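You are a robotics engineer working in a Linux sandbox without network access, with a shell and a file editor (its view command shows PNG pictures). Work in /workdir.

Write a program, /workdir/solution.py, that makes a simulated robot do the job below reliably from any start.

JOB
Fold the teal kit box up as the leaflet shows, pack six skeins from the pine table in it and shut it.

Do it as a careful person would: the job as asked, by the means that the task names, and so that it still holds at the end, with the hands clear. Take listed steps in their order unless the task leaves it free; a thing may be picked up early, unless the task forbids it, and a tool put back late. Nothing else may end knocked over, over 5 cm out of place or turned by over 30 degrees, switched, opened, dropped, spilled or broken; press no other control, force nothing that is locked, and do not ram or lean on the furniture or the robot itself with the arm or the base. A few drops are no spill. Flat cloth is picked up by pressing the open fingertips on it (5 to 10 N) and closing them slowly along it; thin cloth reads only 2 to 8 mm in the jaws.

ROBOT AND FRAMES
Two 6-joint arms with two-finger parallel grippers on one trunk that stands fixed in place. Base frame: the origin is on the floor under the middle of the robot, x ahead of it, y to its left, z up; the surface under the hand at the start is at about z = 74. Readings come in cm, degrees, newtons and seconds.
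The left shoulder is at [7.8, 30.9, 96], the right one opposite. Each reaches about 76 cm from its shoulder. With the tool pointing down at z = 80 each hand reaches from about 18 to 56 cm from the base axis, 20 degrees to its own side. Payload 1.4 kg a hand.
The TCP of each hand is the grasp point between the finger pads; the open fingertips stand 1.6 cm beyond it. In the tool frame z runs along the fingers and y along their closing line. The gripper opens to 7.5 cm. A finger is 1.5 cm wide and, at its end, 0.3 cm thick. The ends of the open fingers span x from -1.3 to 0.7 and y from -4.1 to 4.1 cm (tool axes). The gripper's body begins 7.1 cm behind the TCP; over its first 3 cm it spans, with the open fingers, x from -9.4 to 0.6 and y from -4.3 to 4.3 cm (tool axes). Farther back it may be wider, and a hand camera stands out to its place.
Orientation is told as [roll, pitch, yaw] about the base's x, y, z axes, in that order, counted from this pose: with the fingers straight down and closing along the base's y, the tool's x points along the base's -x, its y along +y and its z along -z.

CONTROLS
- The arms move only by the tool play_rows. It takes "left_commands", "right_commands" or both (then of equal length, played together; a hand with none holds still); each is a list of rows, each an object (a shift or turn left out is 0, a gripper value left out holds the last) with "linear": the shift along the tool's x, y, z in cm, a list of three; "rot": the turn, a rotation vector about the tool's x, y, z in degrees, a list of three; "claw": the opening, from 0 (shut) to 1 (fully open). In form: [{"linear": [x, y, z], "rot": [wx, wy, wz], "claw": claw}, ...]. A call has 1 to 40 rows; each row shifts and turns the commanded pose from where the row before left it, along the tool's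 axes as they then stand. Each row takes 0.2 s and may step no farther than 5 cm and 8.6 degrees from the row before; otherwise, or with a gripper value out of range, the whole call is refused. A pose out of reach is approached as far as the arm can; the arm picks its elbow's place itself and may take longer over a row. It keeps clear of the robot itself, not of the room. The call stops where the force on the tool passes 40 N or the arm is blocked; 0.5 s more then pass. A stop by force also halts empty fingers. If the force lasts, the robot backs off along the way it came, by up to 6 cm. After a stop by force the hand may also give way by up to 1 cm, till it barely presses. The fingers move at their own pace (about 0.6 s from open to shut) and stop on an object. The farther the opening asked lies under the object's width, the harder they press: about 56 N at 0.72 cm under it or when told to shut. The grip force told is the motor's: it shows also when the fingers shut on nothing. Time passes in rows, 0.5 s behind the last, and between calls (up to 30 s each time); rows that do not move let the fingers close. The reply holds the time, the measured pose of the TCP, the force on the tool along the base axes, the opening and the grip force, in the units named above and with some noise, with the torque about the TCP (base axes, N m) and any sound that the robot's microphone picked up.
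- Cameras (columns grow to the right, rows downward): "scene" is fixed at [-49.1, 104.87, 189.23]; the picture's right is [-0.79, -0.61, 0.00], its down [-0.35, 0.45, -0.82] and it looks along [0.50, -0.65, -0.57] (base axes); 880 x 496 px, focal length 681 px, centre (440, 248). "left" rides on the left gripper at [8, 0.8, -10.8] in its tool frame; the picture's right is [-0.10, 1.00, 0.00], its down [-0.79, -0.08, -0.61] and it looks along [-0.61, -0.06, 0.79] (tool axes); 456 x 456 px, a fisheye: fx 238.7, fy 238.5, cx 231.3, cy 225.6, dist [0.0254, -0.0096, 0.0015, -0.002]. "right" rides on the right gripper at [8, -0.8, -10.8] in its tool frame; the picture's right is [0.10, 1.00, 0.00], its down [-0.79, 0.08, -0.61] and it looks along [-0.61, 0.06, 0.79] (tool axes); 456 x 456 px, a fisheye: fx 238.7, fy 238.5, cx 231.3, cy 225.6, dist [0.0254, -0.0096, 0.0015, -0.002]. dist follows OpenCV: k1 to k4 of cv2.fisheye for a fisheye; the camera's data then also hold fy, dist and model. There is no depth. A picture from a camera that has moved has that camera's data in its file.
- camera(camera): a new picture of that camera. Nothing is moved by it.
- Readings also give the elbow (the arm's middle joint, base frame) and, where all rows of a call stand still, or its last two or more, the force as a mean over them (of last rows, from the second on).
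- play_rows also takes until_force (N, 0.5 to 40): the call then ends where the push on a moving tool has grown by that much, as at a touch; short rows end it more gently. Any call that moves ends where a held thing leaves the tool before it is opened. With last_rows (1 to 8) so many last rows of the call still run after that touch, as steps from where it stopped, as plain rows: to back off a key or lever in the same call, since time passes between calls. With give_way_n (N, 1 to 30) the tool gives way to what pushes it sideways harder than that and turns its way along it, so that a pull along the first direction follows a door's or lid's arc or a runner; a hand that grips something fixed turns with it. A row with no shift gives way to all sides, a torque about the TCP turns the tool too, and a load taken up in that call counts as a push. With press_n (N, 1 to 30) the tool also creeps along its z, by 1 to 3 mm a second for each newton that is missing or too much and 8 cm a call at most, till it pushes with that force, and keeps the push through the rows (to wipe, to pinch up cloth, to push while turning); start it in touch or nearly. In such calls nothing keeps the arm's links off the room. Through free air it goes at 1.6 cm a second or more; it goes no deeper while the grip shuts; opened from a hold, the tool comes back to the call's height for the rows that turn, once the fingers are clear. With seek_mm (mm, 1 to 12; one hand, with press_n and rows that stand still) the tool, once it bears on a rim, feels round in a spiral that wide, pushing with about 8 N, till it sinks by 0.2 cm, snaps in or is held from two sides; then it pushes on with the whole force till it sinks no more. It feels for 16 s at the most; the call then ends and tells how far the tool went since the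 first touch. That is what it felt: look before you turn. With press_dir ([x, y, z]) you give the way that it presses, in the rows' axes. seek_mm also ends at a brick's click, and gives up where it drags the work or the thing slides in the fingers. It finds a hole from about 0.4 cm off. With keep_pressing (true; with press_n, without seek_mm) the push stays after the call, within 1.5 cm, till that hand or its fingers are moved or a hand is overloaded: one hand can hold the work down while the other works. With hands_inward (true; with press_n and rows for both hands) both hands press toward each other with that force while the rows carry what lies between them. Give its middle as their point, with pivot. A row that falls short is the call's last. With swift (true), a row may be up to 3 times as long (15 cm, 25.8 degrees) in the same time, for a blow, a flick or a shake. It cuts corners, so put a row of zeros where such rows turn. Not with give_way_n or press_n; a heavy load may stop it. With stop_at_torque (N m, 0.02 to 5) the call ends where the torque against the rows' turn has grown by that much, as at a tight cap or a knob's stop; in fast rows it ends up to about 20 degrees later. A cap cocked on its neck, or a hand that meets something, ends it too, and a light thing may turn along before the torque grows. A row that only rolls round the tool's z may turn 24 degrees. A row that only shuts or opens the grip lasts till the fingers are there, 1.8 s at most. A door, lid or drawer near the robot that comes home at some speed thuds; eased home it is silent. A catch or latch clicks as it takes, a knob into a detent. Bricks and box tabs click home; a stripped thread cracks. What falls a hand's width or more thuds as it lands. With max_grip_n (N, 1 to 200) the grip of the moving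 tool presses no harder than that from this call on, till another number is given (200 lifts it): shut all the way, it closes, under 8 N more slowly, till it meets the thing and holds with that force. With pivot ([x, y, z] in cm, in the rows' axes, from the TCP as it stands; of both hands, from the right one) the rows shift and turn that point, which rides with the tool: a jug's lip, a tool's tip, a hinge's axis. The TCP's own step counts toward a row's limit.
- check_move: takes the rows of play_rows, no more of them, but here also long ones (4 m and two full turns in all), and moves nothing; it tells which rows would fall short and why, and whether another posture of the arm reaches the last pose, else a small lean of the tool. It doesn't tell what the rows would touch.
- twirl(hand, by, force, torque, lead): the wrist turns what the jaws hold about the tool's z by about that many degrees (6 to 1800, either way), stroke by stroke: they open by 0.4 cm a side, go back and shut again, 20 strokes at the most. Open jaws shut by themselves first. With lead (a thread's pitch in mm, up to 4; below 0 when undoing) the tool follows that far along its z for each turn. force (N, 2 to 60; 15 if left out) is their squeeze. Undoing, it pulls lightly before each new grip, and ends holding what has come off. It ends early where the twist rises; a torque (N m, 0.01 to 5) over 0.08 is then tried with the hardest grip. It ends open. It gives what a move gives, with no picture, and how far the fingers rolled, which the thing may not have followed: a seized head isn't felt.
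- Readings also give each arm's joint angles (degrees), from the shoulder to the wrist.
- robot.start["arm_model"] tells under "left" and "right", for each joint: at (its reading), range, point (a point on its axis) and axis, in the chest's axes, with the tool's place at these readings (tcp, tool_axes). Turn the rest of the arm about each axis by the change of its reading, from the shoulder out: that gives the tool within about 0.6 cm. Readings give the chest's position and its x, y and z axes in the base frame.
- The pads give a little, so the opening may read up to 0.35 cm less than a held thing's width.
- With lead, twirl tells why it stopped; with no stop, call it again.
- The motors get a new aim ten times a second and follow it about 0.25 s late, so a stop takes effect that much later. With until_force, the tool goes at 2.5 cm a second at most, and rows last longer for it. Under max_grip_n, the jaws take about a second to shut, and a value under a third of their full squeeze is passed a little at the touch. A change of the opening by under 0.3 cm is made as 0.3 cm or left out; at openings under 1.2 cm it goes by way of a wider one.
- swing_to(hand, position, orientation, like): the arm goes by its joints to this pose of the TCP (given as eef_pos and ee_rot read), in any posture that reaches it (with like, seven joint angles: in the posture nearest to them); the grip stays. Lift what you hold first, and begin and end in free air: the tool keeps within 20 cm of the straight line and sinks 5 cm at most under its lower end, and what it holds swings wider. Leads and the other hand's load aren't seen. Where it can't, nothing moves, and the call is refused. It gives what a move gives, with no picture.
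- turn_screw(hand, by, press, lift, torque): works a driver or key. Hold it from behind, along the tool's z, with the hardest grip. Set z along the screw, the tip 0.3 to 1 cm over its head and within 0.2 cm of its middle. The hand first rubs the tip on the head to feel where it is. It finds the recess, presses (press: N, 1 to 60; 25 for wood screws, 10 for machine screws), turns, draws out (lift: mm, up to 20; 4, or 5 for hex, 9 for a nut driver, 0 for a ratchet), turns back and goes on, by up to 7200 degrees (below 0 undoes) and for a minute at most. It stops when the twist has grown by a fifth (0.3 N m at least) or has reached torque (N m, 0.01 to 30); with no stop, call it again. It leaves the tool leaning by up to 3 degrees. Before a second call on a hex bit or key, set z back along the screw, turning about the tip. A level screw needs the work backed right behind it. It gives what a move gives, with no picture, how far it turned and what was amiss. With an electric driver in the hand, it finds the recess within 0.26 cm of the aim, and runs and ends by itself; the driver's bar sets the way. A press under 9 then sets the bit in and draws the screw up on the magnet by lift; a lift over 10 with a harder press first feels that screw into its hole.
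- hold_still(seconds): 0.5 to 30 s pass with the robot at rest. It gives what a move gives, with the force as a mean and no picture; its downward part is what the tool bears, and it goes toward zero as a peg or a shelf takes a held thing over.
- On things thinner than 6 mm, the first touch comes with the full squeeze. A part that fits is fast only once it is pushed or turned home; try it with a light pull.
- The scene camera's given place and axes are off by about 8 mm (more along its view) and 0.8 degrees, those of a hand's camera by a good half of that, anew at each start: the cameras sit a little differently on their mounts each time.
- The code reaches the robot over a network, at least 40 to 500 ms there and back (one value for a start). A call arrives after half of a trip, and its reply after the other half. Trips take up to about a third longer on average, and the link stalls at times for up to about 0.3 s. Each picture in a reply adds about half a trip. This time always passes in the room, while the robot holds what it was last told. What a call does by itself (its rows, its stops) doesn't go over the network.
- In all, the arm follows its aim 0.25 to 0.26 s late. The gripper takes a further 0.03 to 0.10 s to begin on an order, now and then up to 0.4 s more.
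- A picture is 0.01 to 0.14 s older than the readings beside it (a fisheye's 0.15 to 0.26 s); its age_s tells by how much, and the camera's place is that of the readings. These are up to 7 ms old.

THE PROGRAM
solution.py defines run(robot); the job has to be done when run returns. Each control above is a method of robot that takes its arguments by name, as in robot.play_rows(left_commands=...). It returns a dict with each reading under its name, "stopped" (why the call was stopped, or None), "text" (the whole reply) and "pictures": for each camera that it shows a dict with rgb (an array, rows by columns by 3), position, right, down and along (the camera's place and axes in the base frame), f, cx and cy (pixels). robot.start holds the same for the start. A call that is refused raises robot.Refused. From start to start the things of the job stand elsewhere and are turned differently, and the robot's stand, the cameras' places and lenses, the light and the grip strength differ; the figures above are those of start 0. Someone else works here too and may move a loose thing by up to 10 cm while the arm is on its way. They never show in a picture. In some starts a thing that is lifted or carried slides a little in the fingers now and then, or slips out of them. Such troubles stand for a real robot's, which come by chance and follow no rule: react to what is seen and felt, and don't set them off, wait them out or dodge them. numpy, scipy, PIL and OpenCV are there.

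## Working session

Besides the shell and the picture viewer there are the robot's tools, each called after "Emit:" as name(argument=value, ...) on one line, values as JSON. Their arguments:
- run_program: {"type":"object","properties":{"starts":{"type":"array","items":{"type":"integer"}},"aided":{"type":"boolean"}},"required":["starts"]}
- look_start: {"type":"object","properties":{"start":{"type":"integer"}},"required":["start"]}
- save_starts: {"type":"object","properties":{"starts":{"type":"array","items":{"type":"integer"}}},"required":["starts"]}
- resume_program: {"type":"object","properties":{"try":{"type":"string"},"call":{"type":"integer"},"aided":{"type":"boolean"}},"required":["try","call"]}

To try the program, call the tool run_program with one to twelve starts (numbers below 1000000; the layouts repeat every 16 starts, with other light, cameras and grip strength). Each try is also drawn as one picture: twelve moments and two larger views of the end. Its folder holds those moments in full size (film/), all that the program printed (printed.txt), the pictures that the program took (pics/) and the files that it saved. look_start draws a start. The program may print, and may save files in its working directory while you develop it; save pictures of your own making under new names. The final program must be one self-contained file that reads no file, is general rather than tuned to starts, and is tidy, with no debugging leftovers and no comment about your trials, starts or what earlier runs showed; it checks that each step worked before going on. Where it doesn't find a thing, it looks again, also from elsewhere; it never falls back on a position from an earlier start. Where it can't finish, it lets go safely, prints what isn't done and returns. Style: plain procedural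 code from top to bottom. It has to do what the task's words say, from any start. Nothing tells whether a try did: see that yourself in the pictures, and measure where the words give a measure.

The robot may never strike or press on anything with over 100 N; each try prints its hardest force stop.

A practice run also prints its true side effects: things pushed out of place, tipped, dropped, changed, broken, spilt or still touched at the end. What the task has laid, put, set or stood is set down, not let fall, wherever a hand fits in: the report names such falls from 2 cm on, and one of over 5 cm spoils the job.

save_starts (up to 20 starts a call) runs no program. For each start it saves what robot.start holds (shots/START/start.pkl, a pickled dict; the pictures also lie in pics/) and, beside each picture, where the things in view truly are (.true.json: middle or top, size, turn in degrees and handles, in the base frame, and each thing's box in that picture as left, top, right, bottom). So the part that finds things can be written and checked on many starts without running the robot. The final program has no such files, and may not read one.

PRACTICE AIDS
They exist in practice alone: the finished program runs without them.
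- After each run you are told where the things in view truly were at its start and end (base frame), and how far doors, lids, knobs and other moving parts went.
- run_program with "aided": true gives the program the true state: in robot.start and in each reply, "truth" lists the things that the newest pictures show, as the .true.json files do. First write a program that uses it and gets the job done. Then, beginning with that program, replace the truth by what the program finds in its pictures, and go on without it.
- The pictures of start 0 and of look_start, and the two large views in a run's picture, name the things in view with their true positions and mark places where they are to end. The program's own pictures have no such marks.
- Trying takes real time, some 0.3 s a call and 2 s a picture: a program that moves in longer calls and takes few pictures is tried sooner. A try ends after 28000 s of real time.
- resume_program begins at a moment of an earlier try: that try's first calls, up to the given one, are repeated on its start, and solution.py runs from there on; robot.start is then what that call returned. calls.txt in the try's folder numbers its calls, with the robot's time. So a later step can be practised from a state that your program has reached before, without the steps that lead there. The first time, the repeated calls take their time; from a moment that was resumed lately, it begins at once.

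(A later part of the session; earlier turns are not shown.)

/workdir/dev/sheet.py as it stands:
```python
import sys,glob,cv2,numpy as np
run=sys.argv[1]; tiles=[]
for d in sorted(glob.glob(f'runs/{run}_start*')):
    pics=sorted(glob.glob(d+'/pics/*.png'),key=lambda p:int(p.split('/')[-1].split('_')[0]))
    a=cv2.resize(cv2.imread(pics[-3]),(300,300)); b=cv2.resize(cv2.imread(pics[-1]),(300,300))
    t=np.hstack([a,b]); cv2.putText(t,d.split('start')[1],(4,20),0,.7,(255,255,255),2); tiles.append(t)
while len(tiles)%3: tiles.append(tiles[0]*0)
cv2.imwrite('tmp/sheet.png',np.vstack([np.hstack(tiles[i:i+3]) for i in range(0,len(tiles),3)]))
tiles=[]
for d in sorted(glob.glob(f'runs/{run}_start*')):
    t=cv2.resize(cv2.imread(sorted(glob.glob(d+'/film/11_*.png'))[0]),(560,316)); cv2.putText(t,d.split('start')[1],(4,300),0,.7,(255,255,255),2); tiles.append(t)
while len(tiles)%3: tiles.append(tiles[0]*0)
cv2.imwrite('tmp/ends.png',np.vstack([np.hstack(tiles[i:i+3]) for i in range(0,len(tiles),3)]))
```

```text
truly, at the end (base frame, cm): teal kit box inside top [34.1, -0.1, 74.3], turned -89.0 degrees; leaf pair middle [32.5, 36.8, 79.5], turned 0.0 degrees; leaf pair middle [32.5, 42.0, 79.5], turned 0.0 degrees; teal kit box right side middle [34.1, -9.8, 76.5], turned to 89.6 degrees (shut 90.0, open 0.0); teal kit box left side middle [33.8, 9.5, 76.5], turned to 90.3 degrees (shut 90.0, open 0.0); teal kit box left lid wing middle [34.2, 9.0, 76.8], turned to 93.2 degrees (shut 90.0, open 0.0); leaf pair middle [32.5, 47.2, 79.5], turned 0.0 degrees; leaf stand middle [32.5, 47.2, 75.5], turned -90.0 degrees; leaf pair middle [32.5, 52.4, 79.5], turned 0.0 degrees; teal kit box wall top middle [27.3, -0.2, 78.9], turned to 80.6 degrees (shut 90.0, open 0.0);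 teal kit box lid middle [34.6, -0.1, 78.6], turned to 94.1 degrees (shut 90.0, open 0.0); teal kit box inner wall middle [27.7, -0.2, 76.7], turned to 98.4 degrees (shut 90.0, open 0.0); teal kit box lid flap middle [28.1, -0.2, 76.3], turned to 85.8 degrees (shut 90.0, open 0.0); teal kit box front wall middle [27.0, -0.2, 76.5], turned to 89.5 degrees (shut 90.0, open 0.0); teal kit box back wall middle [40.9, 0.0, 76.5], turned to 88.5 degrees (shut 90.0, open 0.0); leaf pair middle [32.5, 57.6, 79.5], turned 0.0 degrees
truly, parts that move: teal kit box right front ear turns from 90 (shut) to 0 (open) degrees: -0 at the start, -76.8 to 151.8 on the way, 89.6 at the end; teal kit box right side turns from 90 (shut) to 0 (open) degrees: 0 at the start, 0 to 160.2 on the way, 89.6 at the end; teal kit box right back ear turns from 90 (shut) to 0 (open) degrees: 0 at the start, -76.8 to 150.8 on the way, 89.5 at the end; teal kit box front wall turns from 90 (shut) to 0 (open) degrees: -0 at the start, -0 to 90.6 on the way, 89.5 at the end; teal kit box wall top turns from 90 (shut) to 0 (open) degrees: -0 at the start, -0.3 to 98.3 on the way, 80.6 at the end; teal kit box left side turns from 90 (shut) to 0 (open) degrees: 0 at the start, 0 to 160.3 on the way, 90.3 at the end; teal kit box left front ear turns from 90 (shut) to 0 (open) degrees: -0 at the start, -77 to 150.5 on the way, 89.6 at the end; teal kit box left back ear turns from 90 (shut) to 0 (open) degrees: 0 at the start, -77 to 151.2 on the way, 89.5 at the end

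start 4018: the program ran to its end; ended at 1348 s after 810 calls; force stops 0; side effects: none; picture: runs/105_start4018/film.png
truly, at the start (base frame, cm): teal kit box middle [32.5, -4.9, 74.1], turned -97.0 degrees; skein middle [47.7, -28.4, 75.3], turned -8.0 degrees; teal kit box inside top [32.6, -4.9, 74.3], turned -97.0 degrees; skein middle [41.2, 15.8, 75.3], turned -141.0 degrees; skein middle [27.2, -29.0, 75.3], turned -44.0 degrees; skein middle [32.3, 14.8, 75.3], turned -171.0 degrees; skein middle [62.3, 9.3, 75.3], turned -82.0 degrees; skein middle [36.8, -28.5, 75.3], turned -7.0 degrees; leaf pair middle [27.5, 47.4, 79.5], turned 0.0 degrees; leaf pair middle [27.5, 52.6, 79.5], turned 0.0 degrees; leaf pair middle [27.5, 42.2, 79.5], turned 0.0 degrees; white planter middle [39.5, 54.5, 76.7], turned -90.0 degrees; leaf pair middle [27.5, 37.0, 79.5], turned 0.0 degrees; leaf stand middle [27.5, 42.2, 75.5], turned -90.0 degrees; leaf pair middle [27.5, 31.8, 79.5], turned 0.0 degrees; teal kit box right side middle [30.9, -16.8, 74.1], turned to 0.0 degrees (shut 90.0, open 0.0)
truly, at the end (base frame, cm): teal kit box inside top [34.3, 0.5, 74.3], turned -89.0 degrees; leaf pair middle [27.5, 31.8, 79.5], turned 0.0 degrees; leaf pair middle [27.5, 37.0, 79.5], turned 0.0 degrees; leaf pair middle [27.5, 42.2, 79.5], turned 0.0 degrees; teal kit box left side middle [33.9, 10.1, 76.5], turned to 89.6 degrees (shut 90.0, open 0.0); teal kit box left lid wing middle [34.4, 9.5, 76.9], turned to 94.3 degrees (shut 90.0, open 0.0); teal kit box right side middle [34.3, -9.2, 76.5], turned to 89.5 degrees (shut 90.0, open 0.0); leaf stand middle [27.5, 42.2, 75.5], turned -90.0 degrees; leaf pair middle [27.5, 47.4,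 79.5], turned 0.0 degrees; teal kit box lid middle [34.8, 0.5, 78.6], turned to 94.5 degrees (shut 90.0, open 0.0); leaf pair middle [27.5, 52.6, 79.5], turned 0.0 degrees; teal kit box wall top middle [27.5, 0.3, 78.9], turned to 80.5 degrees (shut 90.0, open 0.0); teal kit box inner wall middle [27.9, 0.3, 76.7], turned to 98.5 degrees (shut 90.0, open 0.0); teal kit box lid flap middle [28.3, 0.3, 76.5], turned to 85.2 degrees (shut 90.0, open 0.0); teal kit box front wall middle [27.2, 0.3, 76.5], turned to 89.5 degrees (shut 90.0, open 0.0); teal kit box back wall middle [41.1, 0.6, 76.5], turned to 87.5 degrees (shut 90.0, open 0.0)
truly, parts that move: teal kit box right side turns from 90 (shut) to 0 (open) degrees: 0 at the start, 0 to 160.2 on the way, 89.5 at the end; teal kit box left side turns from 90 (shut) to 0 (open) degrees: 0 at the start, 0 to 160.4 on the way, 89.6 at the end; teal kit box left front ear turns from 90 (shut) to 0 (open) degrees: -0 at the start, -77.3 to 150.8 on the way, 89.6 at the end; teal kit box right back ear turns from 90 (shut) to 0 (open) degrees: 0 at the start, -76.6 to 150.9 on the way, 89.4 at the end; teal kit box right front ear turns from 90 (shut) to 0 (open) degrees: -0 at the start, -76.6 to 150.4 on the way, 89.6 at the end; teal kit box left back ear turns from 90 (shut) to 0 (open) degrees: 0 at the start, -77.3 to 151 on the way, 89.4 at the end; teal kit box back wall turns from 90 (shut) to 0 (open) degrees: -0 at the start, -0.9 to 90.5 on the way, 87.5 at the end; teal kit box left lid wing turns from 90 (shut) to 0 (open) degrees: 0 at the start, -1 to 161 on the way, 94.3 at the end

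start 4019: the program ran to its end; ended at 1696 s after 829 calls; force stops 0; side effects: none; picture: runs/105_start4019/film.png
truly, at the start (base frame, cm): teal kit box middle [39.6, -1.9, 74.1], turned -110.0 degrees; skein middle [29.2, -20.4, 75.3], turned -94.0 degrees; teal kit box inside top [39.7, -1.9, 74.3], turned -110.0 degrees; skein middle [50.9, -26.3, 75.3], turned 29.0 degrees; skein middle [28.3, 20.6, 75.3], turned -148.0 degrees; skein middle [40.6, -24.9, 75.3], turned -34.0 degrees; skein middle [48.2, 21.3, 75.3], turned -133.0 degrees; skein middle [69.5, 10.7, 75.3], turned -111.0 degrees; leaf pair middle [32.5, 47.2, 79.5], turned 0.0 degrees; leaf pair middle [32.5, 42.0, 79.5], turned 0.0 degrees; leaf pair middle [32.5, 52.4, 79.5], turned 0.0 degrees; leaf pair middle [32.5, 36.8, 79.5], turned 0.0 degrees; teal kit box right side middle [35.5, -13.2, 74.1], turned to 0.0 degrees (shut 90.0, open 0.0); leaf stand middle [32.5, 47.2, 75.5], turned -90.0 degrees; leaf pair middle [32.5, 57.6, 79.5], turned 0.0 degrees; teal kit box right back ear middle [44.2, -16.3, 74.1], turned to 0.0 degrees (shut 90.0, open 0.0)
truly, at the end (base frame, cm): teal kit box inside top [34.4, 0.1, 74.3], turned -91.0 degrees; leaf pair middle [32.5, 36.8, 79.5], turned 0.0 degrees; leaf pair middle [32.5, 42.0, 79.5], turned 0.0 degrees; teal kit box left side middle [34.3, 9.8, 76.5], turned to 89.6 degrees (shut 90.0, open 0.0); teal kit box left lid wing middle [34.8, 9.2, 76.8], turned to 94.0 degrees (shut 90.0, open 0.0); teal kit box right side middle [34.1, -9.5, 76.5], turned to 89.6 degrees (shut 90.0, open 0.0); teal kit box right lid wing middle [34.6, -8.9, 76.8], turned to 94.8 degrees (shut 90.0, open 0.0); leaf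 pair middle [32.5, 47.2, 79.5], turned 0.0 degrees; leaf stand middle [32.5, 47.2, 75.5], turned -90.0 degrees; leaf pair middle [32.5, 52.4, 79.5], turned 0.0 degrees; teal kit box wall top middle [27.6, 0.2, 78.9], turned to 80.4 degrees (shut 90.0, open 0.0); teal kit box lid middle [34.9, 0.1, 78.6], turned to 94.7 degrees (shut 90.0, open 0.0); teal kit box inner wall middle [28.0, 0.2, 76.7], turned to 98.6 degrees (shut 90.0, open 0.0); teal kit box lid flap middle [28.4, 0.2, 76.4], turned to 85.0 degrees (shut 90.0, open 0.0); teal kit box front wall middle [27.3, 0.2, 76.5], turned to 89.5 degrees (shut 90.0, open 0.0); teal kit box back wall middle [41.2, 0.0, 76.5], turned to 87.5 degrees (shut 90.0, open 0.0)
truly, parts that move: teal kit box right side turns from 90 (shut) to 0 (open) degrees: 0 at the start, 0 to 160.2 on the way, 89.6 at the end; teal kit box right back ear turns from 90 (shut) to 0 (open) degrees: 0 at the start, -76.7 to 150.6 on the way, 89.4 at the end; teal kit box right front ear turns from 90 (shut) to 0 (open) degrees: -0 at the start, -76.7 to 150.8 on the way, 89.6 at the end; teal kit box left front ear turns from 90 (shut) to 0 (open) degrees: -0 at the start, -77.1 to 150.8 on the way, 89.6 at the end; teal kit box back wall turns from 90 (shut) to 0 (open) degrees: -0 at the start, -1 to 90.5 on the way, 87.5 at the end; teal kit box left side turns from 90 (shut) to 0 (open) degrees: 0 at the start, 0 to 160.3 on the way, 89.6 at the end; teal kit box front wall turns from 90 (shut) to 0 (open) degrees: -0 at the start, -0 to 90.6 on the way, 89.5 at the end; teal kit box wall top turns from 90 (shut) to 0 (open) degrees: -0 at the start, -0.5 to 97.9 on the way, 80.4 at the end

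start 4020: the program ran to its end; ended at 1484 s after 808 calls; force stops 0; side effects: none; picture: runs/105_start4020/film.png
truly, at the start (base frame, cm): teal kit box middle [41.4, -5.2, 74.1], turned -118.0 degrees; skein middle [61.7, 10.8, 75.3], turned -101.0 degrees; teal kit box inside top [41.6, -5.3, 74.3], turned -118.0 degrees; skein middle [39.4, -27.3, 75.3], turned -83.0 degrees; skein middle [64.7, 3.4, 75.3], turned -172.0 degrees; skein middle [47.4, -33.9, 75.3], turned -48.0 degrees; skein middle [56.2, -31.9, 75.3], turned 17.0 degrees; skein middle [45.4, 17.5, 75.3], turned 161.0 degrees; leaf pair middle [37.5, 47.4, 79.5], turned 0.0 degrees; leaf pair middle [37.5, 42.2, 79.5], turned 0.0 degrees; leaf pair middle [37.5, 52.6, 79.5], turned 0.0 degrees; leaf pair middle [37.5, 37.0, 79.5], turned 0.0 degrees; leaf stand middle [37.5, 42.2, 75.5], turned -90.0 degrees; leaf pair middle [37.5, 31.8, 79.5], turned 0.0 degrees; teal kit box right side middle [35.8, -15.8, 74.1], turned to 0.0 degrees (shut 90.0, open 0.0); teal kit box right back ear middle [43.9, -20.2, 74.1], turned to 0.0 degrees (shut 90.0, open 0.0)
truly, at the end (base frame, cm): teal kit box inside top [34.1, 0.8, 74.3], turned -92.0 degrees; leaf pair middle [37.5, 31.8, 79.5], turned 0.0 degrees; leaf pair middle [37.5, 37.0, 79.5], turned 0.0 degrees; leaf pair middle [37.5, 42.2, 79.5], turned 0.0 degrees; teal kit box left side middle [34.2, 10.5, 76.5], turned to 89.7 degrees (shut 90.0, open 0.0); teal kit box left lid wing middle [34.6, 9.9, 76.7], turned to 93.6 degrees (shut 90.0, open 0.0); leaf stand middle [37.5, 42.2, 75.5], turned -90.0 degrees; teal kit box right side middle [33.6, -8.8, 76.5], turned to 89.7 degrees (shut 90.0,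 open 0.0); leaf pair middle [37.5, 47.4, 79.5], turned 0.0 degrees; teal kit box wall top middle [27.3, 1.1, 78.9], turned to 81.3 degrees (shut 90.0, open 0.0); teal kit box lid middle [34.6, 0.8, 78.5], turned to 94.9 degrees (shut 90.0, open 0.0); leaf pair middle [37.5, 52.6, 79.5], turned 0.0 degrees; teal kit box inner wall middle [27.6, 1.0, 76.6], turned to 98.4 degrees (shut 90.0, open 0.0); teal kit box front wall middle [27.0, 1.1, 76.5], turned to 89.5 degrees (shut 90.0, open 0.0); teal kit box lid flap middle [28.1, 1.0, 76.3], turned to 84.0 degrees (shut 90.0, open 0.0); teal kit box back wall middle [40.9, 0.6, 76.5], turned to 88.0 degrees (shut 90.0, open 0.0)
truly, parts that move: teal kit box right side turns from 90 (shut) to 0 (open) degrees: 0 at the start, 0 to 159.3 on the way, 89.7 at the end; teal kit box right back ear turns from 90 (shut) to 0 (open) degrees: 0 at the start, -73.9 to 151.4 on the way, 89.4 at the end; teal kit box right front ear turns from 90 (shut) to 0 (open) degrees: -0 at the start, -73.9 to 151.3 on the way, 89.6 at the end; teal kit box left front ear turns from 90 (shut) to 0 (open) degrees: -0 at the start, -74.1 to 151 on the way, 89.6 at the end; teal kit box left side turns from 90 (shut) to 0 (open) degrees: 0 at the start, 0 to 159.4 on the way, 89.7 at the end; teal kit box front wall turns from 90 (shut) to 0 (open) degrees: -0 at the start, -0 to 90.6 on the way, 89.5 at the end; teal kit box wall top turns from 90 (shut) to 0 (open) degrees: -0 at the start, -0.3 to 98.3 on the way, 81.3 at the end; teal kit box inner wall turns from 90 (shut) to 0 (open) degrees: -0 at the start, -0 to 110.1 on the way, 98.4 at the end

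start 4021: the program ran to its end; ended at 1506 s after 770 calls; force stops 0; side effects: none; picture: runs/105_start4021/film.png
truly, at the start (base frame, cm): teal kit box middle [47.1, -2.3, 74.1], turned -88.0 degrees; skein middle [30.9, 13.0, 75.3], turned 147.0 degrees; teal kit box inside top [47.2, -2.3, 74.3], turned -88.0 degrees; skein middle [44.4, 17.7, 75.3], turned -140.0 degrees; skein middle [52.2, -22.7, 75.3], turned 16.0 degrees; skein middle [38.3, -24.4, 75.3], turned -21.0 degrees; skein middle [28.9, -29.2, 75.3], turned -46.0 degrees; skein middle [53.7, 18.0, 75.3], turned -116.0 degrees; leaf pair middle [32.5, 42.2, 79.5], turned 0.0 degrees; teal kit box right front ear middle [38.0, -14.6, 74.1], turned to -0.0 degrees (shut 90.0, open 0.0); leaf pair middle [32.5, 47.4, 79.5], turned 0.0 degrees; leaf pair middle [32.5, 37.0, 79.5], turned 0.0 degrees; leaf pair middle [32.5, 52.6, 79.5], turned 0.0 degrees; leaf pair middle [32.5, 31.8, 79.5], turned 0.0 degrees; leaf stand middle [32.5, 42.2, 75.5], turned -90.0 degrees; teal kit box right side middle [47.5, -14.3, 74.1], turned to 0.0 degrees (shut 90.0, open 0.0)
truly, at the end (base frame, cm): teal kit box inside top [34.1, 1.3, 74.3], turned -90.0 degrees; leaf pair middle [32.5, 31.8, 79.5], turned 0.0 degrees; leaf pair middle [32.5, 37.0, 79.5], turned 0.0 degrees; leaf pair middle [32.5, 42.2, 79.5], turned 0.0 degrees; teal kit box left side middle [33.9, 10.9, 76.5], turned to 89.6 degrees (shut 90.0, open 0.0); teal kit box left lid wing middle [34.4, 10.4, 76.8], turned to 93.6 degrees (shut 90.0, open 0.0); leaf stand middle [32.5, 42.2, 75.5], turned -90.0 degrees; teal kit box right side middle [33.8, -8.4, 76.5], turned to 89.6 degrees (shut 90.0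, open 0.0); leaf pair middle [32.5, 47.4, 79.5], turned 0.0 degrees; teal kit box lid middle [34.6, 1.3, 78.6], turned to 94.7 degrees (shut 90.0, open 0.0); teal kit box wall top middle [27.3, 1.3, 78.9], turned to 81.4 degrees (shut 90.0, open 0.0); leaf pair middle [32.5, 52.6, 79.5], turned 0.0 degrees; teal kit box inner wall middle [27.7, 1.3, 76.6], turned to 97.6 degrees (shut 90.0, open 0.0); teal kit box lid flap middle [28.1, 1.3, 76.4], turned to 85.0 degrees (shut 90.0, open 0.0); teal kit box front wall middle [27.0, 1.3, 76.5], turned to 89.4 degrees (shut 90.0, open 0.0); teal kit box back wall middle [40.9, 1.3, 76.5], turned to 87.5 degrees (shut 90.0, open 0.0)
truly, parts that move: teal kit box right front ear turns from 90 (shut) to 0 (open) degrees: -0 at the start, -75.6 to 151.1 on the way, 89.6 at the end; teal kit box right side turns from 90 (shut) to 0 (open) degrees: 0 at the start, 0 to 159.9 on the way, 89.6 at the end; teal kit box left front ear turns from 90 (shut) to 0 (open) degrees: -0 at the start, -76.3 to 151.3 on the way, 89.6 at the end; teal kit box left side turns from 90 (shut) to 0 (open) degrees: 0 at the start, 0 to 160.1 on the way, 89.6 at the end; teal kit box front wall turns from 90 (shut) to 0 (open) degrees: -0 at the start, -0 to 90.6 on the way, 89.4 at the end; teal kit box wall top turns from 90 (shut) to 0 (open) degrees: -0 at the start, -0.7 to 98 on the way, 81.4 at the end; teal kit box inner wall turns from 90 (shut) to 0 (open) degrees: 0 at the start, -0.2 to 109.5 on the way, 97.6 at the end; teal kit box left back ear turns from 90 (shut) to 0 (open) degrees: 0 at the start, -76.3 to 150.4 on the way, 89.4 at the end

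start 4022: the program ran to its end; ended at 1377 s after 799 calls; force stops 0; side effects: none; picture: runs/105_start4022/film.png
truly, at the start (base frame, cm): teal kit box middle [32.4, -3.8, 74.1], turned -96.0 degrees; skein middle [61.5, 10.8, 75.3], turned -134.0 degrees; teal kit box inside top [32.6, -3.8, 74.3], turned -96.0 degrees; skein middle [39.5, -28.5, 75.3], turned -20.0 degrees; skein middle [29.8, 15.1, 75.3], turned 171.0 degrees; skein middle [31.6, -27.8, 75.3], turned -54.0 degrees; skein middle [42.7, 17.7, 75.3], turned -147.0 degrees; skein middle [47.1, -33.2, 75.3], turned 12.0 degrees; leaf pair middle [27.5, 42.2, 79.5], turned 0.0 degrees; leaf pair middle [27.5, 47.4, 79.5], turned 0.0 degrees; leaf pair middle [27.5, 37.0, 79.5], turned 0.0 degrees; leaf pair middle [27.5, 52.6, 79.5], turned 0.0 degrees; leaf stand middle [27.5, 42.2, 75.5], turned -90.0 degrees; leaf pair middle [27.5, 31.8, 79.5], turned 0.0 degrees; white planter middle [39.5, 54.5, 76.7], turned -90.0 degrees; teal kit box right side middle [31.1, -15.7, 74.1], turned to 0.0 degrees (shut 90.0, open 0.0)
truly, at the end (base frame, cm): leaf pair middle [27.5, 31.8, 79.5], turned 0.0 degrees; leaf pair middle [27.5, 37.0, 79.5], turned 0.0 degrees; leaf pair middle [27.5, 42.2, 79.5], turned 0.0 degrees; teal kit box right lid wing middle [34.4, -9.3, 77.2], turned to 95.3 degrees (shut 90.0, open 0.0); teal kit box right side middle [34.0, -9.9, 76.5], turned to 89.7 degrees (shut 90.0, open 0.0); teal kit box left lid wing middle [33.8, 8.8, 77.2], turned to 95.0 degrees (shut 90.0, open 0.0); teal kit box left side middle [33.4, 9.4, 76.5], turned to 90.1 degrees (shut 90.0, open 0.0); leaf stand middle [27.5, 42.2, 75.5], turned -90.0 degrees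; leaf pair middle [27.5, 47.4, 79.5], turned 0.0 degrees; leaf pair middle [27.5, 52.6, 79.5], turned 0.0 degrees; teal kit box lid middle [34.4, -0.2, 79.0], turned to 91.8 degrees (shut 90.0, open 0.0); teal kit box wall top middle [27.1, -0.5, 78.9], turned to 80.6 degrees (shut 90.0, open 0.0); teal kit box lid flap middle [28.0, -0.5, 77.1], turned to 87.7 degrees (shut 90.0, open 0.0); teal kit box inner wall middle [27.5, -0.5, 76.7], turned to 98.4 degrees (shut 90.0, open 0.0); teal kit box front wall middle [26.8, -0.5, 76.5], turned to 89.5 degrees (shut 90.0, open 0.0); teal kit box back wall middle [40.7, 0.0, 76.5], turned to 87.2 degrees (shut 90.0, open 0.0)
truly, parts that move: teal kit box right side turns from 90 (shut) to 0 (open) degrees: 0 at the start, 0 to 159.8 on the way, 89.7 at the end; teal kit box left side turns from 90 (shut) to 0 (open) degrees: 0 at the start, 0 to 160.4 on the way, 90.1 at the end; teal kit box left front ear turns from 90 (shut) to 0 (open) degrees: -0 at the start, -77.3 to 150.6 on the way, 89.6 at the end; teal kit box right back ear turns from 90 (shut) to 0 (open) degrees: 0 at the start, -75.5 to 151 on the way, 89.4 at the end; teal kit box right front ear turns from 90 (shut) to 0 (open) degrees: -0 at the start, -75.5 to 150.5 on the way, 89.6 at the end; teal kit box left back ear turns from 90 (shut) to 0 (open) degrees: 0 at the start, -77.3 to 151.5 on the way, 89.4 at the end; teal kit box back wall turns from 90 (shut) to 0 (open) degrees: -0 at the start, -0.9 to 90.5 on the way, 87.2 at the end; teal kit box left lid wing turns from 90 (shut) to 0 (open) degrees: 0 at the start, -1.2 to 161.7 on the way, 95 at the end
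```

```bash
cd /workdir; python3 dev/sheet.py 105; cat runs/105_*/printed.txt | wc -c
```

```text
0
```

View /workdir/tmp/sheet.png

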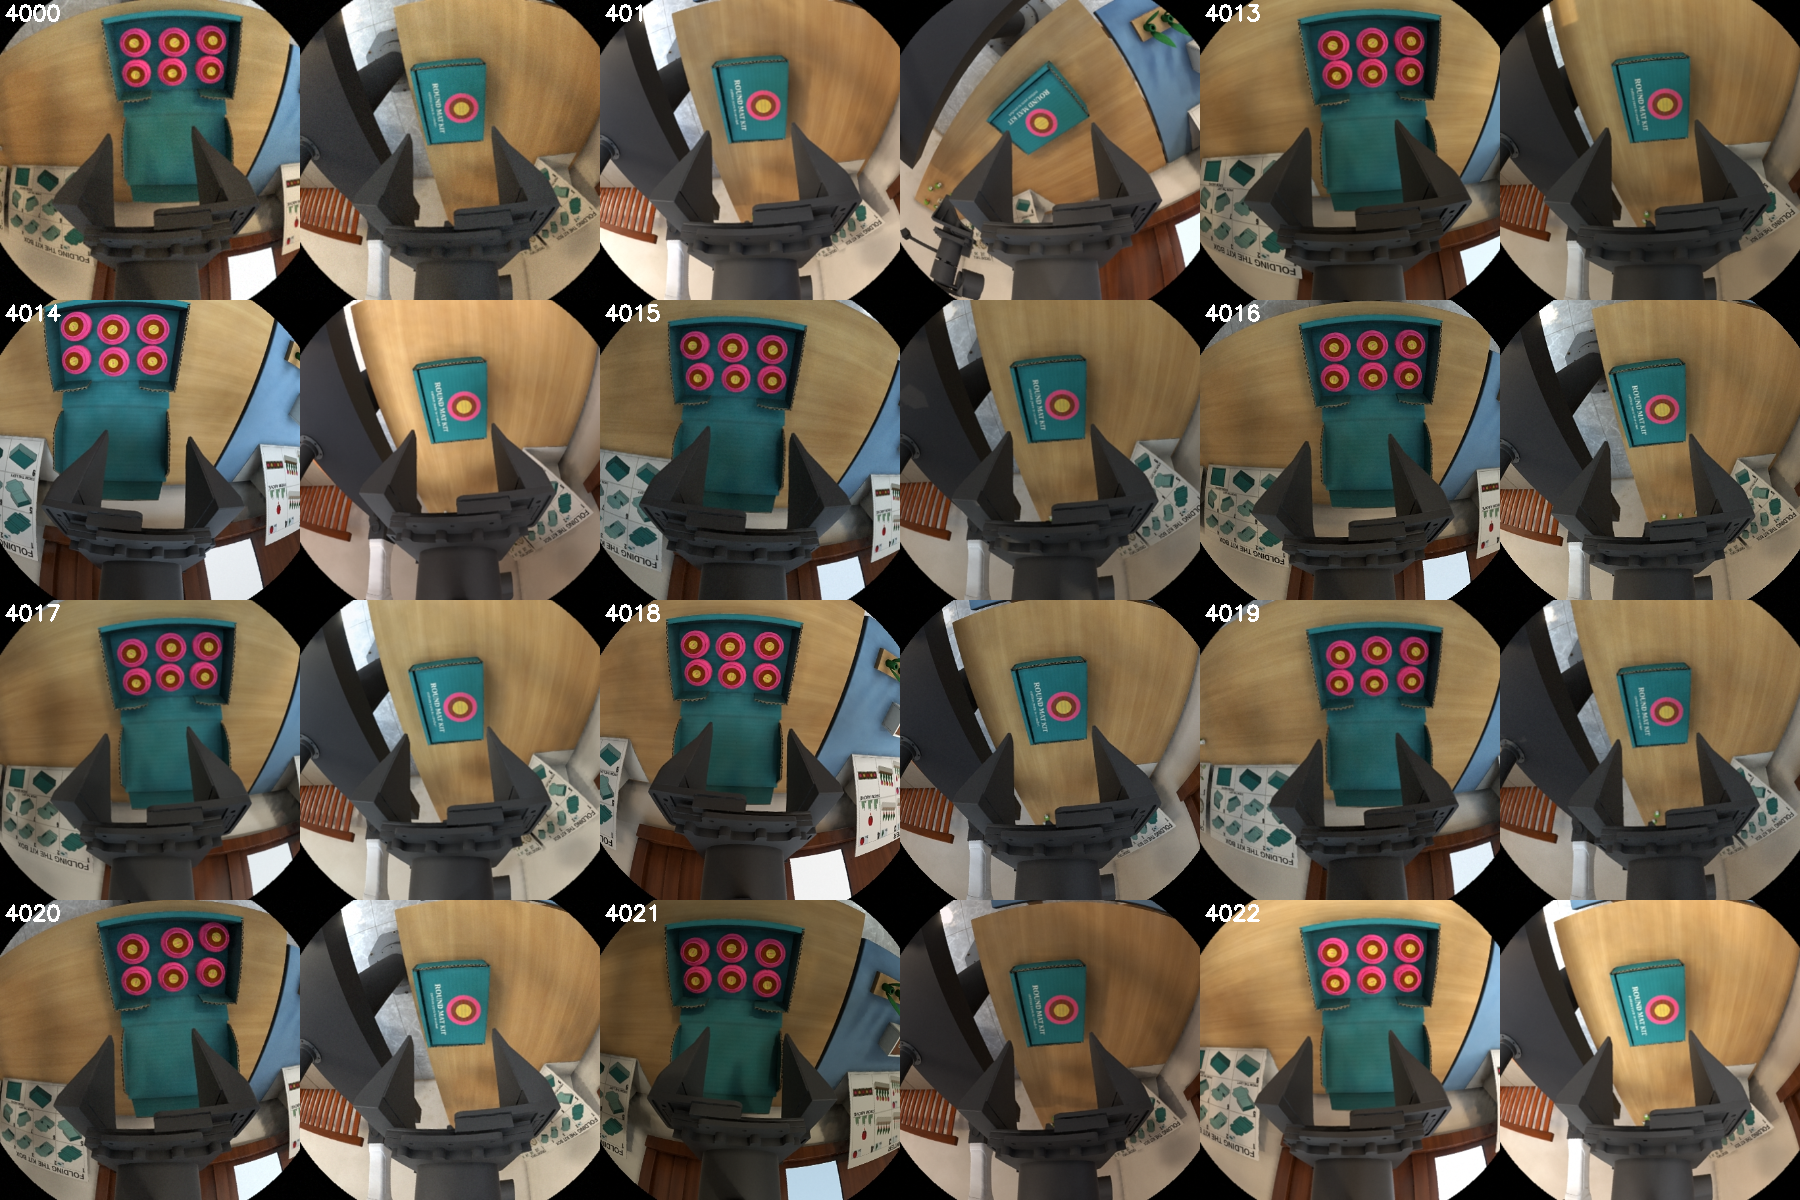

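View /workdir/tmp/ends.png

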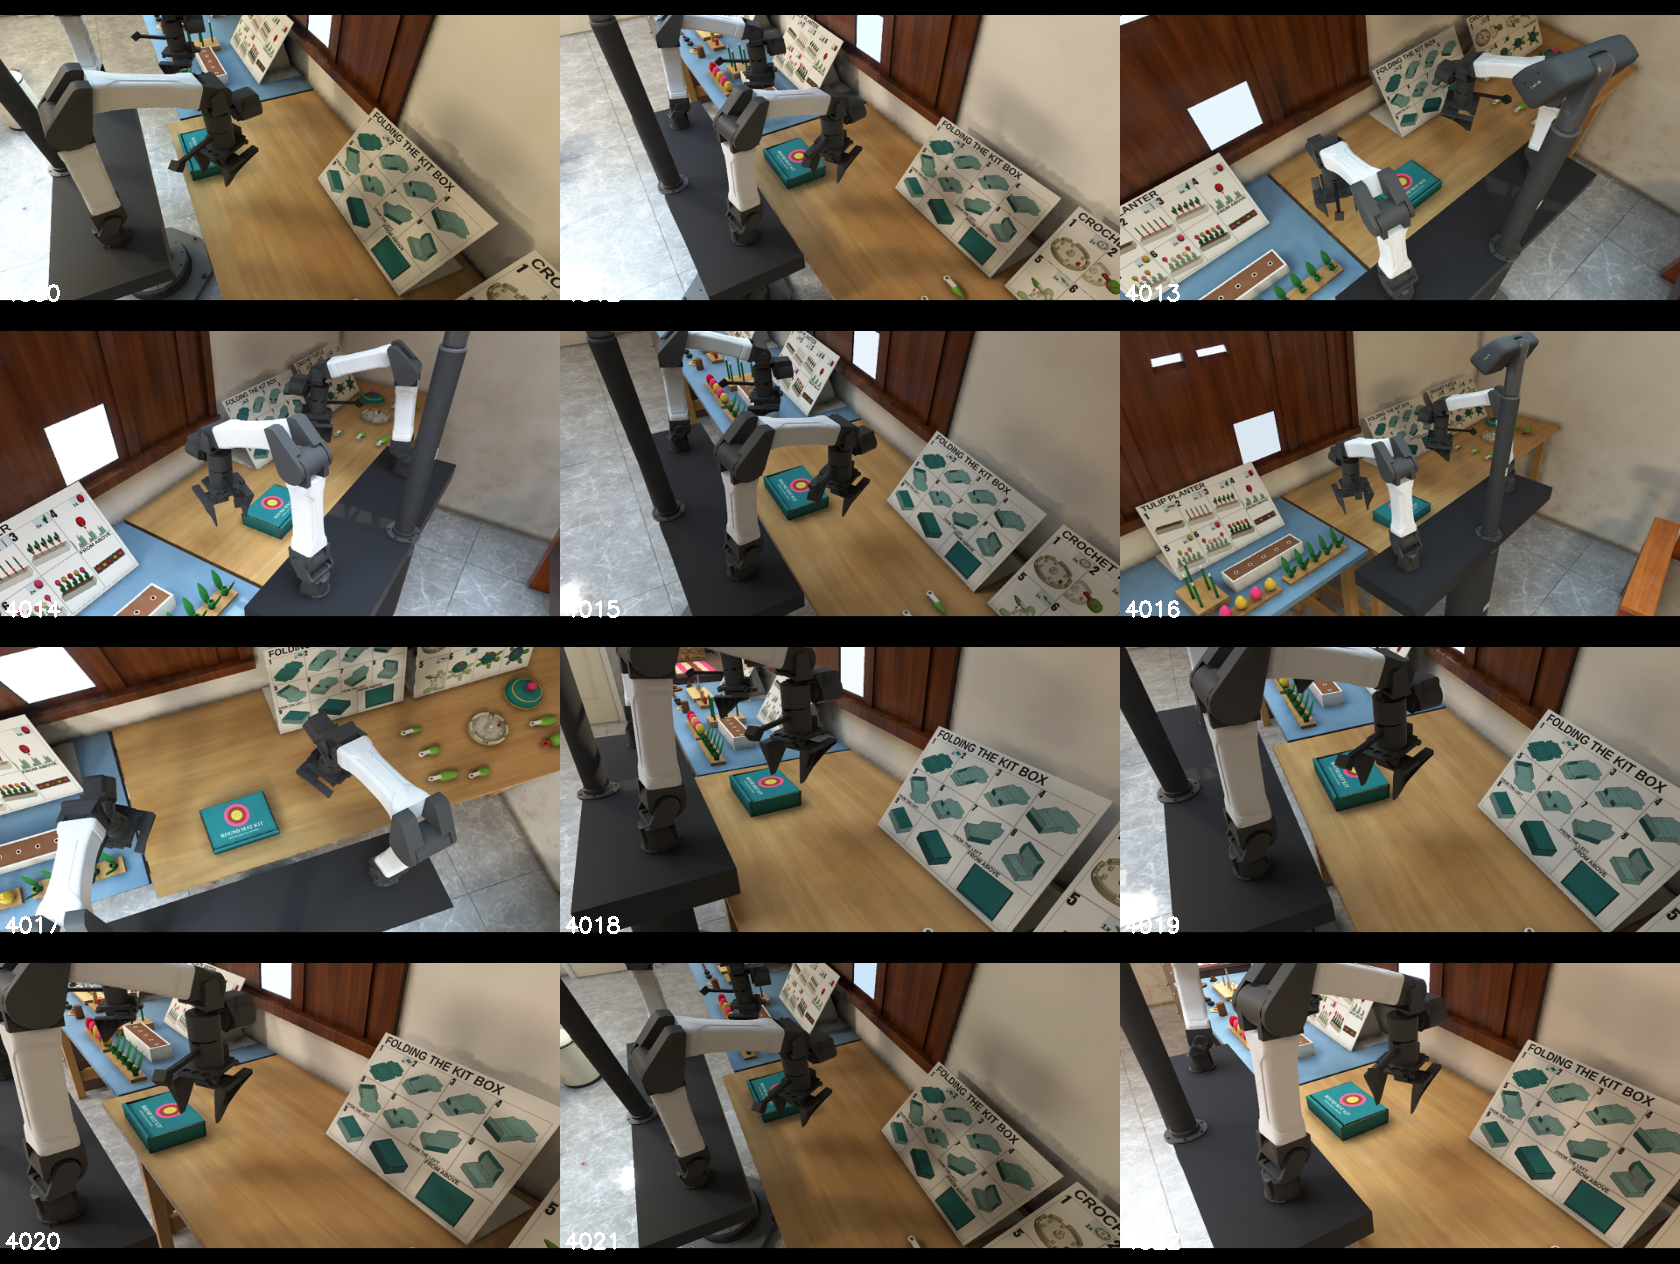

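```bash
cd /workdir; python3 - <<'E'
import glob,numpy as np
from PIL import Image
fs=sorted(glob.glob('runs/105_start4012/pics/*.png'),key=lambda f:int(f.split('/')[-1].split('_')[0]))[-5:]
print(fs); Image.fromarray(np.hstack([np.array(Image.open(f).convert('RGB').resize((260,260))) for f in fs])).save('tmp/v.png')
E
cmp solution.py final/v3.py && echo same; grep -n "open(\|pickle\|truth\|import \|print(" solution.py
```

```text
['runs/105_start4012/pics/844_left.png', 'runs/105_start4012/pics/848_right.png', 'runs/105_start4012/pics/884_left.png', 'runs/105_start4012/pics/886_left.png', 'runs/105_start4012/pics/888_left.png']
same
6:from contextlib import suppress
7:from types import SimpleNamespace
9:import cv2
10:import numpy as np
11:from scipy.ndimage import binary_fill_holes, distance_transform_edt, label, map_coordinates
12:from scipy.optimize import least_squares, linear_sum_assignment
13:from scipy.spatial import KDTree
14:from scipy.spatial.transform import Rotation
1792:            print(f'Stopped: {reason}. Not done: ' + ', '.join(name for _, name in STEPS[k:]) + '.')
```

View /workdir/tmp/v.png

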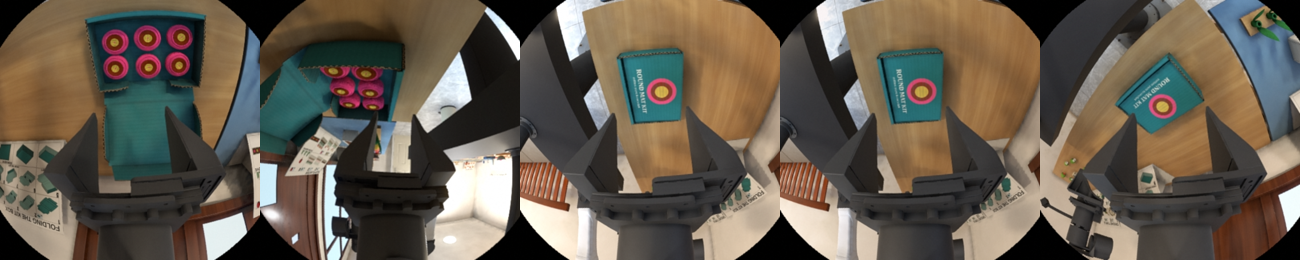

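Emit:
run_program(starts=[4023,4024,4025,4026,4027,4028,4029,4030,4031,4035,4036,4037])

```text
start 4023: the program ran to its end; ended at 1294 s after 745 calls; force stops 0; side effects: none; picture: runs/106_start4023/film.png
truly, at the start (base frame, cm): teal kit box middle [38.8, 3.0, 74.1], turned -88.0 degrees; skein middle [23.3, -20.6, 75.3], turned -82.0 degrees; teal kit box inside top [39.0, 3.0, 74.3], turned -88.0 degrees; skein middle [47.6, 26.2, 75.3], turned -132.0 degrees; skein middle [30.4, 23.2, 75.3], turned -168.0 degrees; skein middle [47.4, -24.0, 75.3], turned 50.0 degrees; skein middle [39.3, 24.1, 75.3], turned -139.0 degrees; skein middle [30.8, -19.7, 75.3], turned -31.0 degrees; teal kit box left front ear middle [29.0, 14.7, 74.1], turned to -0.0 degrees (shut 90.0, open 0.0); teal kit box left side middle [38.5, 15.0, 74.1], turned to 0.0 degrees (shut 90.0, open 0.0); teal kit box front wall middle [29.5, 2.7, 74.1], turned to -0.0 degrees (shut 90.0, open 0.0); teal kit box right front ear middle [29.7, -9.3, 74.1], turned to -0.0 degrees (shut 90.0, open 0.0); teal kit box wall top middle [26.8, 2.7, 74.1], turned to -0.0 degrees (shut 90.0, open 0.0); teal kit box inner wall middle [24.2, 2.6, 74.1], turned to -0.0 degrees (shut 90.0, open 0.0); teal kit box right side middle [39.2, -9.0, 74.1], turned to 0.0 degrees (shut 90.0, open 0.0); teal kit box left back ear middle [47.7, 15.3, 74.1], turned to 0.0 degrees (shut 90.0, open 0.0)
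truly, at the end (base frame, cm): teal kit box inside top [34.2, 0.9, 74.3], turned -91.0 degrees; leaf pair middle [27.5, 41.8, 79.5], turned 0.0 degrees; teal kit box left side middle [34.2, 10.6, 76.5], turned to 89.5 degrees (shut 90.0, open 0.0); teal kit box left lid wing middle [34.7, 10.0, 76.9], turned to 93.8 degrees (shut 90.0, open 0.0); teal kit box right side middle [33.8, -8.7, 76.5], turned to 90.2 degrees (shut 90.0, open 0.0); teal kit box right lid wing middle [34.3, -8.3, 76.9], turned to 91.2 degrees (shut 90.0, open 0.0); leaf pair middle [27.5, 47.0, 79.5], turned 0.0 degrees; teal kit box wall top middle [27.4, 1.0, 78.9], turned to 81.1 degrees (shut 90.0, open 0.0); teal kit box lid middle [34.7, 0.9, 78.7], turned to 94.1 degrees (shut 90.0, open 0.0); leaf pair middle [27.5, 52.2, 79.5], turned 0.0 degrees; teal kit box lid flap middle [28.3, 1.0, 76.6], turned to 85.5 degrees (shut 90.0, open 0.0); teal kit box inner wall middle [27.8, 1.0, 76.6], turned to 97.9 degrees (shut 90.0, open 0.0); teal kit box front wall middle [27.1, 1.0, 76.5], turned to 89.5 degrees (shut 90.0, open 0.0); leaf stand middle [27.5, 52.2, 75.5], turned -90.0 degrees; teal kit box back wall middle [41.0, 0.7, 76.5], turned to 87.4 degrees (shut 90.0, open 0.0); leaf pair middle [27.5, 57.4, 79.5], turned 0.0 degrees
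truly, parts that move: teal kit box left front ear turns from 90 (shut) to 0 (open) degrees: -0 at the start, -76.4 to 150.5 on the way, 89.6 at the end; teal kit box left side turns from 90 (shut) to 0 (open) degrees: 0 at the start, 0 to 160.1 on the way, 89.5 at the end; teal kit box front wall turns from 90 (shut) to 0 (open) degrees: -0 at the start, -0 to 90.6 on the way, 89.5 at the end; teal kit box right front ear turns from 90 (shut) to 0 (open) degrees: -0 at the start, -75.5 to 150.8 on the way, 89.6 at the end; teal kit box wall top turns from 90 (shut) to 0 (open) degrees: -0 at the start, -0.2 to 98.3 on the way, 81.1 at the end; teal kit box inner wall turns from 90 (shut) to 0 (open) degrees: -0 at the start, -0 to 109.1 on the way, 97.9 at the end; teal kit box right side turns from 90 (shut) to 0 (open) degrees: 0 at the start, 0 to 159.8 on the way, 90.2 at the end; teal kit box left back ear turns from 90 (shut) to 0 (open) degrees: 0 at the start, -76.4 to 151.9 on the way, 89.4 at the end

start 4024: the program ran to its end; ended at 1474 s after 840 calls; force stops 0; side effects: none; picture: runs/106_start4024/film.png
truly, at the start (base frame, cm): teal kit box middle [36.8, -2.6, 74.1], turned -85.0 degrees; skein middle [54.0, 17.4, 75.3], turned -85.0 degrees; teal kit box inside top [37.0, -2.6, 74.3], turned -85.0 degrees; skein middle [35.5, -32.7, 75.3], turned -12.0 degrees; skein middle [46.3, -30.7, 75.3], turned 2.0 degrees; skein middle [27.8, -30.8, 75.3], turned -63.0 degrees; skein middle [44.5, 14.6, 75.4], turned -140.0 degrees; skein middle [35.1, 17.0, 75.3], turned -178.0 degrees; teal kit box left side middle [35.6, 9.3, 74.1], turned to -0.0 degrees (shut 90.0, open 0.0); teal kit box left front ear middle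 [26.2, 8.4, 74.1], turned to -0.0 degrees (shut 90.0, open 0.0); teal kit box right side middle [37.9, -14.6, 74.1], turned to 0.0 degrees (shut 90.0, open 0.0); teal kit box right front ear middle [28.5, -15.5, 74.1], turned to -0.0 degrees (shut 90.0, open 0.0); teal kit box left back ear middle [44.8, 10.2, 74.1], turned to -0.0 degrees (shut 90.0, open 0.0); teal kit box front wall middle [27.5, -3.5, 74.1], turned to -0.0 degrees (shut 90.0, open 0.0); teal kit box wall top middle [24.9, -3.8, 74.1], turned to -0.0 degrees (shut 90.0, open 0.0); teal kit box right back ear middle [47.1, -13.7, 74.1], turned to 0.0 degrees (shut 90.0, open 0.0)
truly, at the end (base frame, cm): leaf pair middle [27.5, 31.8, 79.5], turned 0.0 degrees; leaf pair middle [27.5, 37.0, 79.5], turned 0.0 degrees; leaf pair middle [27.5, 42.2, 79.5], turned 0.0 degrees; teal kit box left lid wing middle [34.6, 9.7, 77.2], turned to 93.2 degrees (shut 90.0, open 0.0); teal kit box left side middle [34.2, 10.2, 76.5], turned to 90.0 degrees (shut 90.0, open 0.0); leaf stand middle [27.5, 42.2, 75.5], turned -90.0 degrees; teal kit box right lid wing middle [34.4, -8.5, 77.2], turned to 92.5 degrees (shut 90.0, open 0.0); teal kit box right side middle [33.9, -9.1, 76.5], turned to 89.5 degrees (shut 90.0, open 0.0); leaf pair middle [27.5, 47.4, 79.5], turned 0.0 degrees; teal kit box lid middle [34.8, 0.6, 78.9], turned to 92.1 degrees (shut 90.0, open 0.0); teal kit box wall top middle [27.5, 0.7, 78.9], turned to 80.9 degrees (shut 90.0, open 0.0); leaf pair middle [27.5, 52.6, 79.5], turned 0.0 degrees; teal kit box lid flap middle [28.3, 0.7, 77.1], turned to 87.4 degrees (shut 90.0, open 0.0); teal kit box inner wall middle [27.8, 0.7, 76.6], turned to 98.1 degrees (shut 90.0, open 0.0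); teal kit box front wall middle [27.1, 0.7, 76.5], turned to 89.5 degrees (shut 90.0, open 0.0); teal kit box back wall middle [41.1, 0.5, 76.5], turned to 87.3 degrees (shut 90.0, open 0.0)
truly, parts that move: teal kit box left side turns from 90 (shut) to 0 (open) degrees: -0 at the start, -0 to 159.6 on the way, 90 at the end; teal kit box left front ear turns from 90 (shut) to 0 (open) degrees: -0 at the start, -74.6 to 151 on the way, 89.6 at the end; teal kit box right side turns from 90 (shut) to 0 (open) degrees: 0 at the start, 0 to 160.3 on the way, 89.5 at the end; teal kit box right front ear turns from 90 (shut) to 0 (open) degrees: -0 at the start, -77.1 to 151 on the way, 89.6 at the end; teal kit box left back ear turns from 90 (shut) to 0 (open) degrees: -0 at the start, -74.5 to 151 on the way, 89.4 at the end; teal kit box front wall turns from 90 (shut) to 0 (open) degrees: -0 at the start, -0 to 90.6 on the way, 89.5 at the end; teal kit box wall top turns from 90 (shut) to 0 (open) degrees: -0 at the start, -0 to 98.3 on the way, 80.9 at the end; teal kit box right back ear turns from 90 (shut) to 0 (open) degrees: 0 at the start, -77.1 to 151.1 on the way, 89.4 at the end

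start 4025: the program ran to its end; ended at 1341 s after 826 calls; force stops 0; side effects: none; picture: runs/106_start4025/film.png
truly, at the start (base frame, cm): teal kit box middle [46.7, -0.7, 74.1], turned -90.0 degrees; skein middle [46.6, 21.4, 75.3], turned -173.0 degrees; teal kit box inside top [46.8, -0.7, 74.3], turned -90.0 degrees; skein middle [35.9, -21.1, 75.3], turned -96.0 degrees; skein middle [64.6, 22.0, 75.3], turned -119.0 degrees; skein middle [41.5, -27.6, 75.3], turned 1.0 degrees; skein middle [54.9, 18.9, 75.3], turned -139.0 degrees; skein middle [49.8, -30.9, 75.3], turned 54.0 degrees; leaf pair middle [37.5, 47.2, 79.5], turned 0.0 degrees; leaf pair middle [37.5, 42.0, 79.5], turned 0.0 degrees; teal kit box right front ear middle [37.2, -12.8, 74.1], turned to -0.0 degrees (shut 90.0, open 0.0); leaf pair middle [37.5, 52.4, 79.5], turned 0.0 degrees; leaf pair middle [37.5, 36.8, 79.5], turned 0.0 degrees; leaf stand middle [37.5, 47.2, 75.5], turned -90.0 degrees; leaf pair middle [37.5, 57.6, 79.5], turned 0.0 degrees; teal kit box inner wall middle [32.1, -0.8, 74.1], turned to -0.0 degrees (shut 90.0, open 0.0)
truly, at the end (base frame, cm): teal kit box inside top [34.2, 0.4, 74.3], turned -89.0 degrees; leaf pair middle [37.5, 36.8, 79.5], turned 0.0 degrees; leaf pair middle [37.5, 42.0, 79.5], turned 0.0 degrees; teal kit box left side middle [34.0, 10.0, 76.5], turned to 90.6 degrees (shut 90.0, open 0.0); teal kit box left lid wing middle [34.4, 9.4, 76.8], turned to 95.4 degrees (shut 90.0, open 0.0); teal kit box right side middle [34.2, -9.3, 76.5], turned to 89.6 degrees (shut 90.0, open 0.0); leaf pair middle [37.5, 47.2, 79.5], turned 0.0 degrees; leaf stand middle [37.5, 47.2, 75.5], turned -90.0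 degrees; leaf pair middle [37.5, 52.4, 79.5], turned 0.0 degrees; teal kit box lid middle [34.7, 0.4, 78.6], turned to 94.8 degrees (shut 90.0, open 0.0); teal kit box wall top middle [27.5, 0.3, 78.9], turned to 80.9 degrees (shut 90.0, open 0.0); teal kit box inner wall middle [27.8, 0.3, 76.6], turned to 98.1 degrees (shut 90.0, open 0.0); teal kit box lid flap middle [28.3, 0.3, 76.3], turned to 85.0 degrees (shut 90.0, open 0.0); teal kit box front wall middle [27.1, 0.3, 76.5], turned to 89.5 degrees (shut 90.0, open 0.0); teal kit box back wall middle [41.1, 0.4, 76.5], turned to 87.9 degrees (shut 90.0, open 0.0); leaf pair middle [37.5, 57.6, 79.5], turned 0.0 degrees
truly, parts that move: teal kit box right front ear turns from 90 (shut) to 0 (open) degrees: -0 at the start, -74.1 to 150.6 on the way, 89.6 at the end; teal kit box inner wall turns from 90 (shut) to 0 (open) degrees: -0 at the start, -0.1 to 109.4 on the way, 98.1 at the end; teal kit box left front ear turns from 90 (shut) to 0 (open) degrees: -0 at the start, -75.9 to 150.7 on the way, 89.6 at the end; teal kit box wall top turns from 90 (shut) to 0 (open) degrees: -0 at the start, -0.5 to 97.7 on the way, 80.9 at the end; teal kit box front wall turns from 90 (shut) to 0 (open) degrees: -0 at the start, -0 to 90.6 on the way, 89.5 at the end; teal kit box right side turns from 90 (shut) to 0 (open) degrees: 0 at the start, 0 to 159.4 on the way, 89.6 at the end; teal kit box left side turns from 90 (shut) to 0 (open) degrees: 0 at the start, 0 to 160 on the way, 90.6 at the end; teal kit box left back ear turns from 90 (shut) to 0 (open) degrees: 0 at the start, -75.9 to 151 on the way, 89.5 at the end

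start 4026: the program ran to its end; ended at 1291 s after 776 calls; force stops 0; side effects: none; picture: runs/106_start4026/film.png
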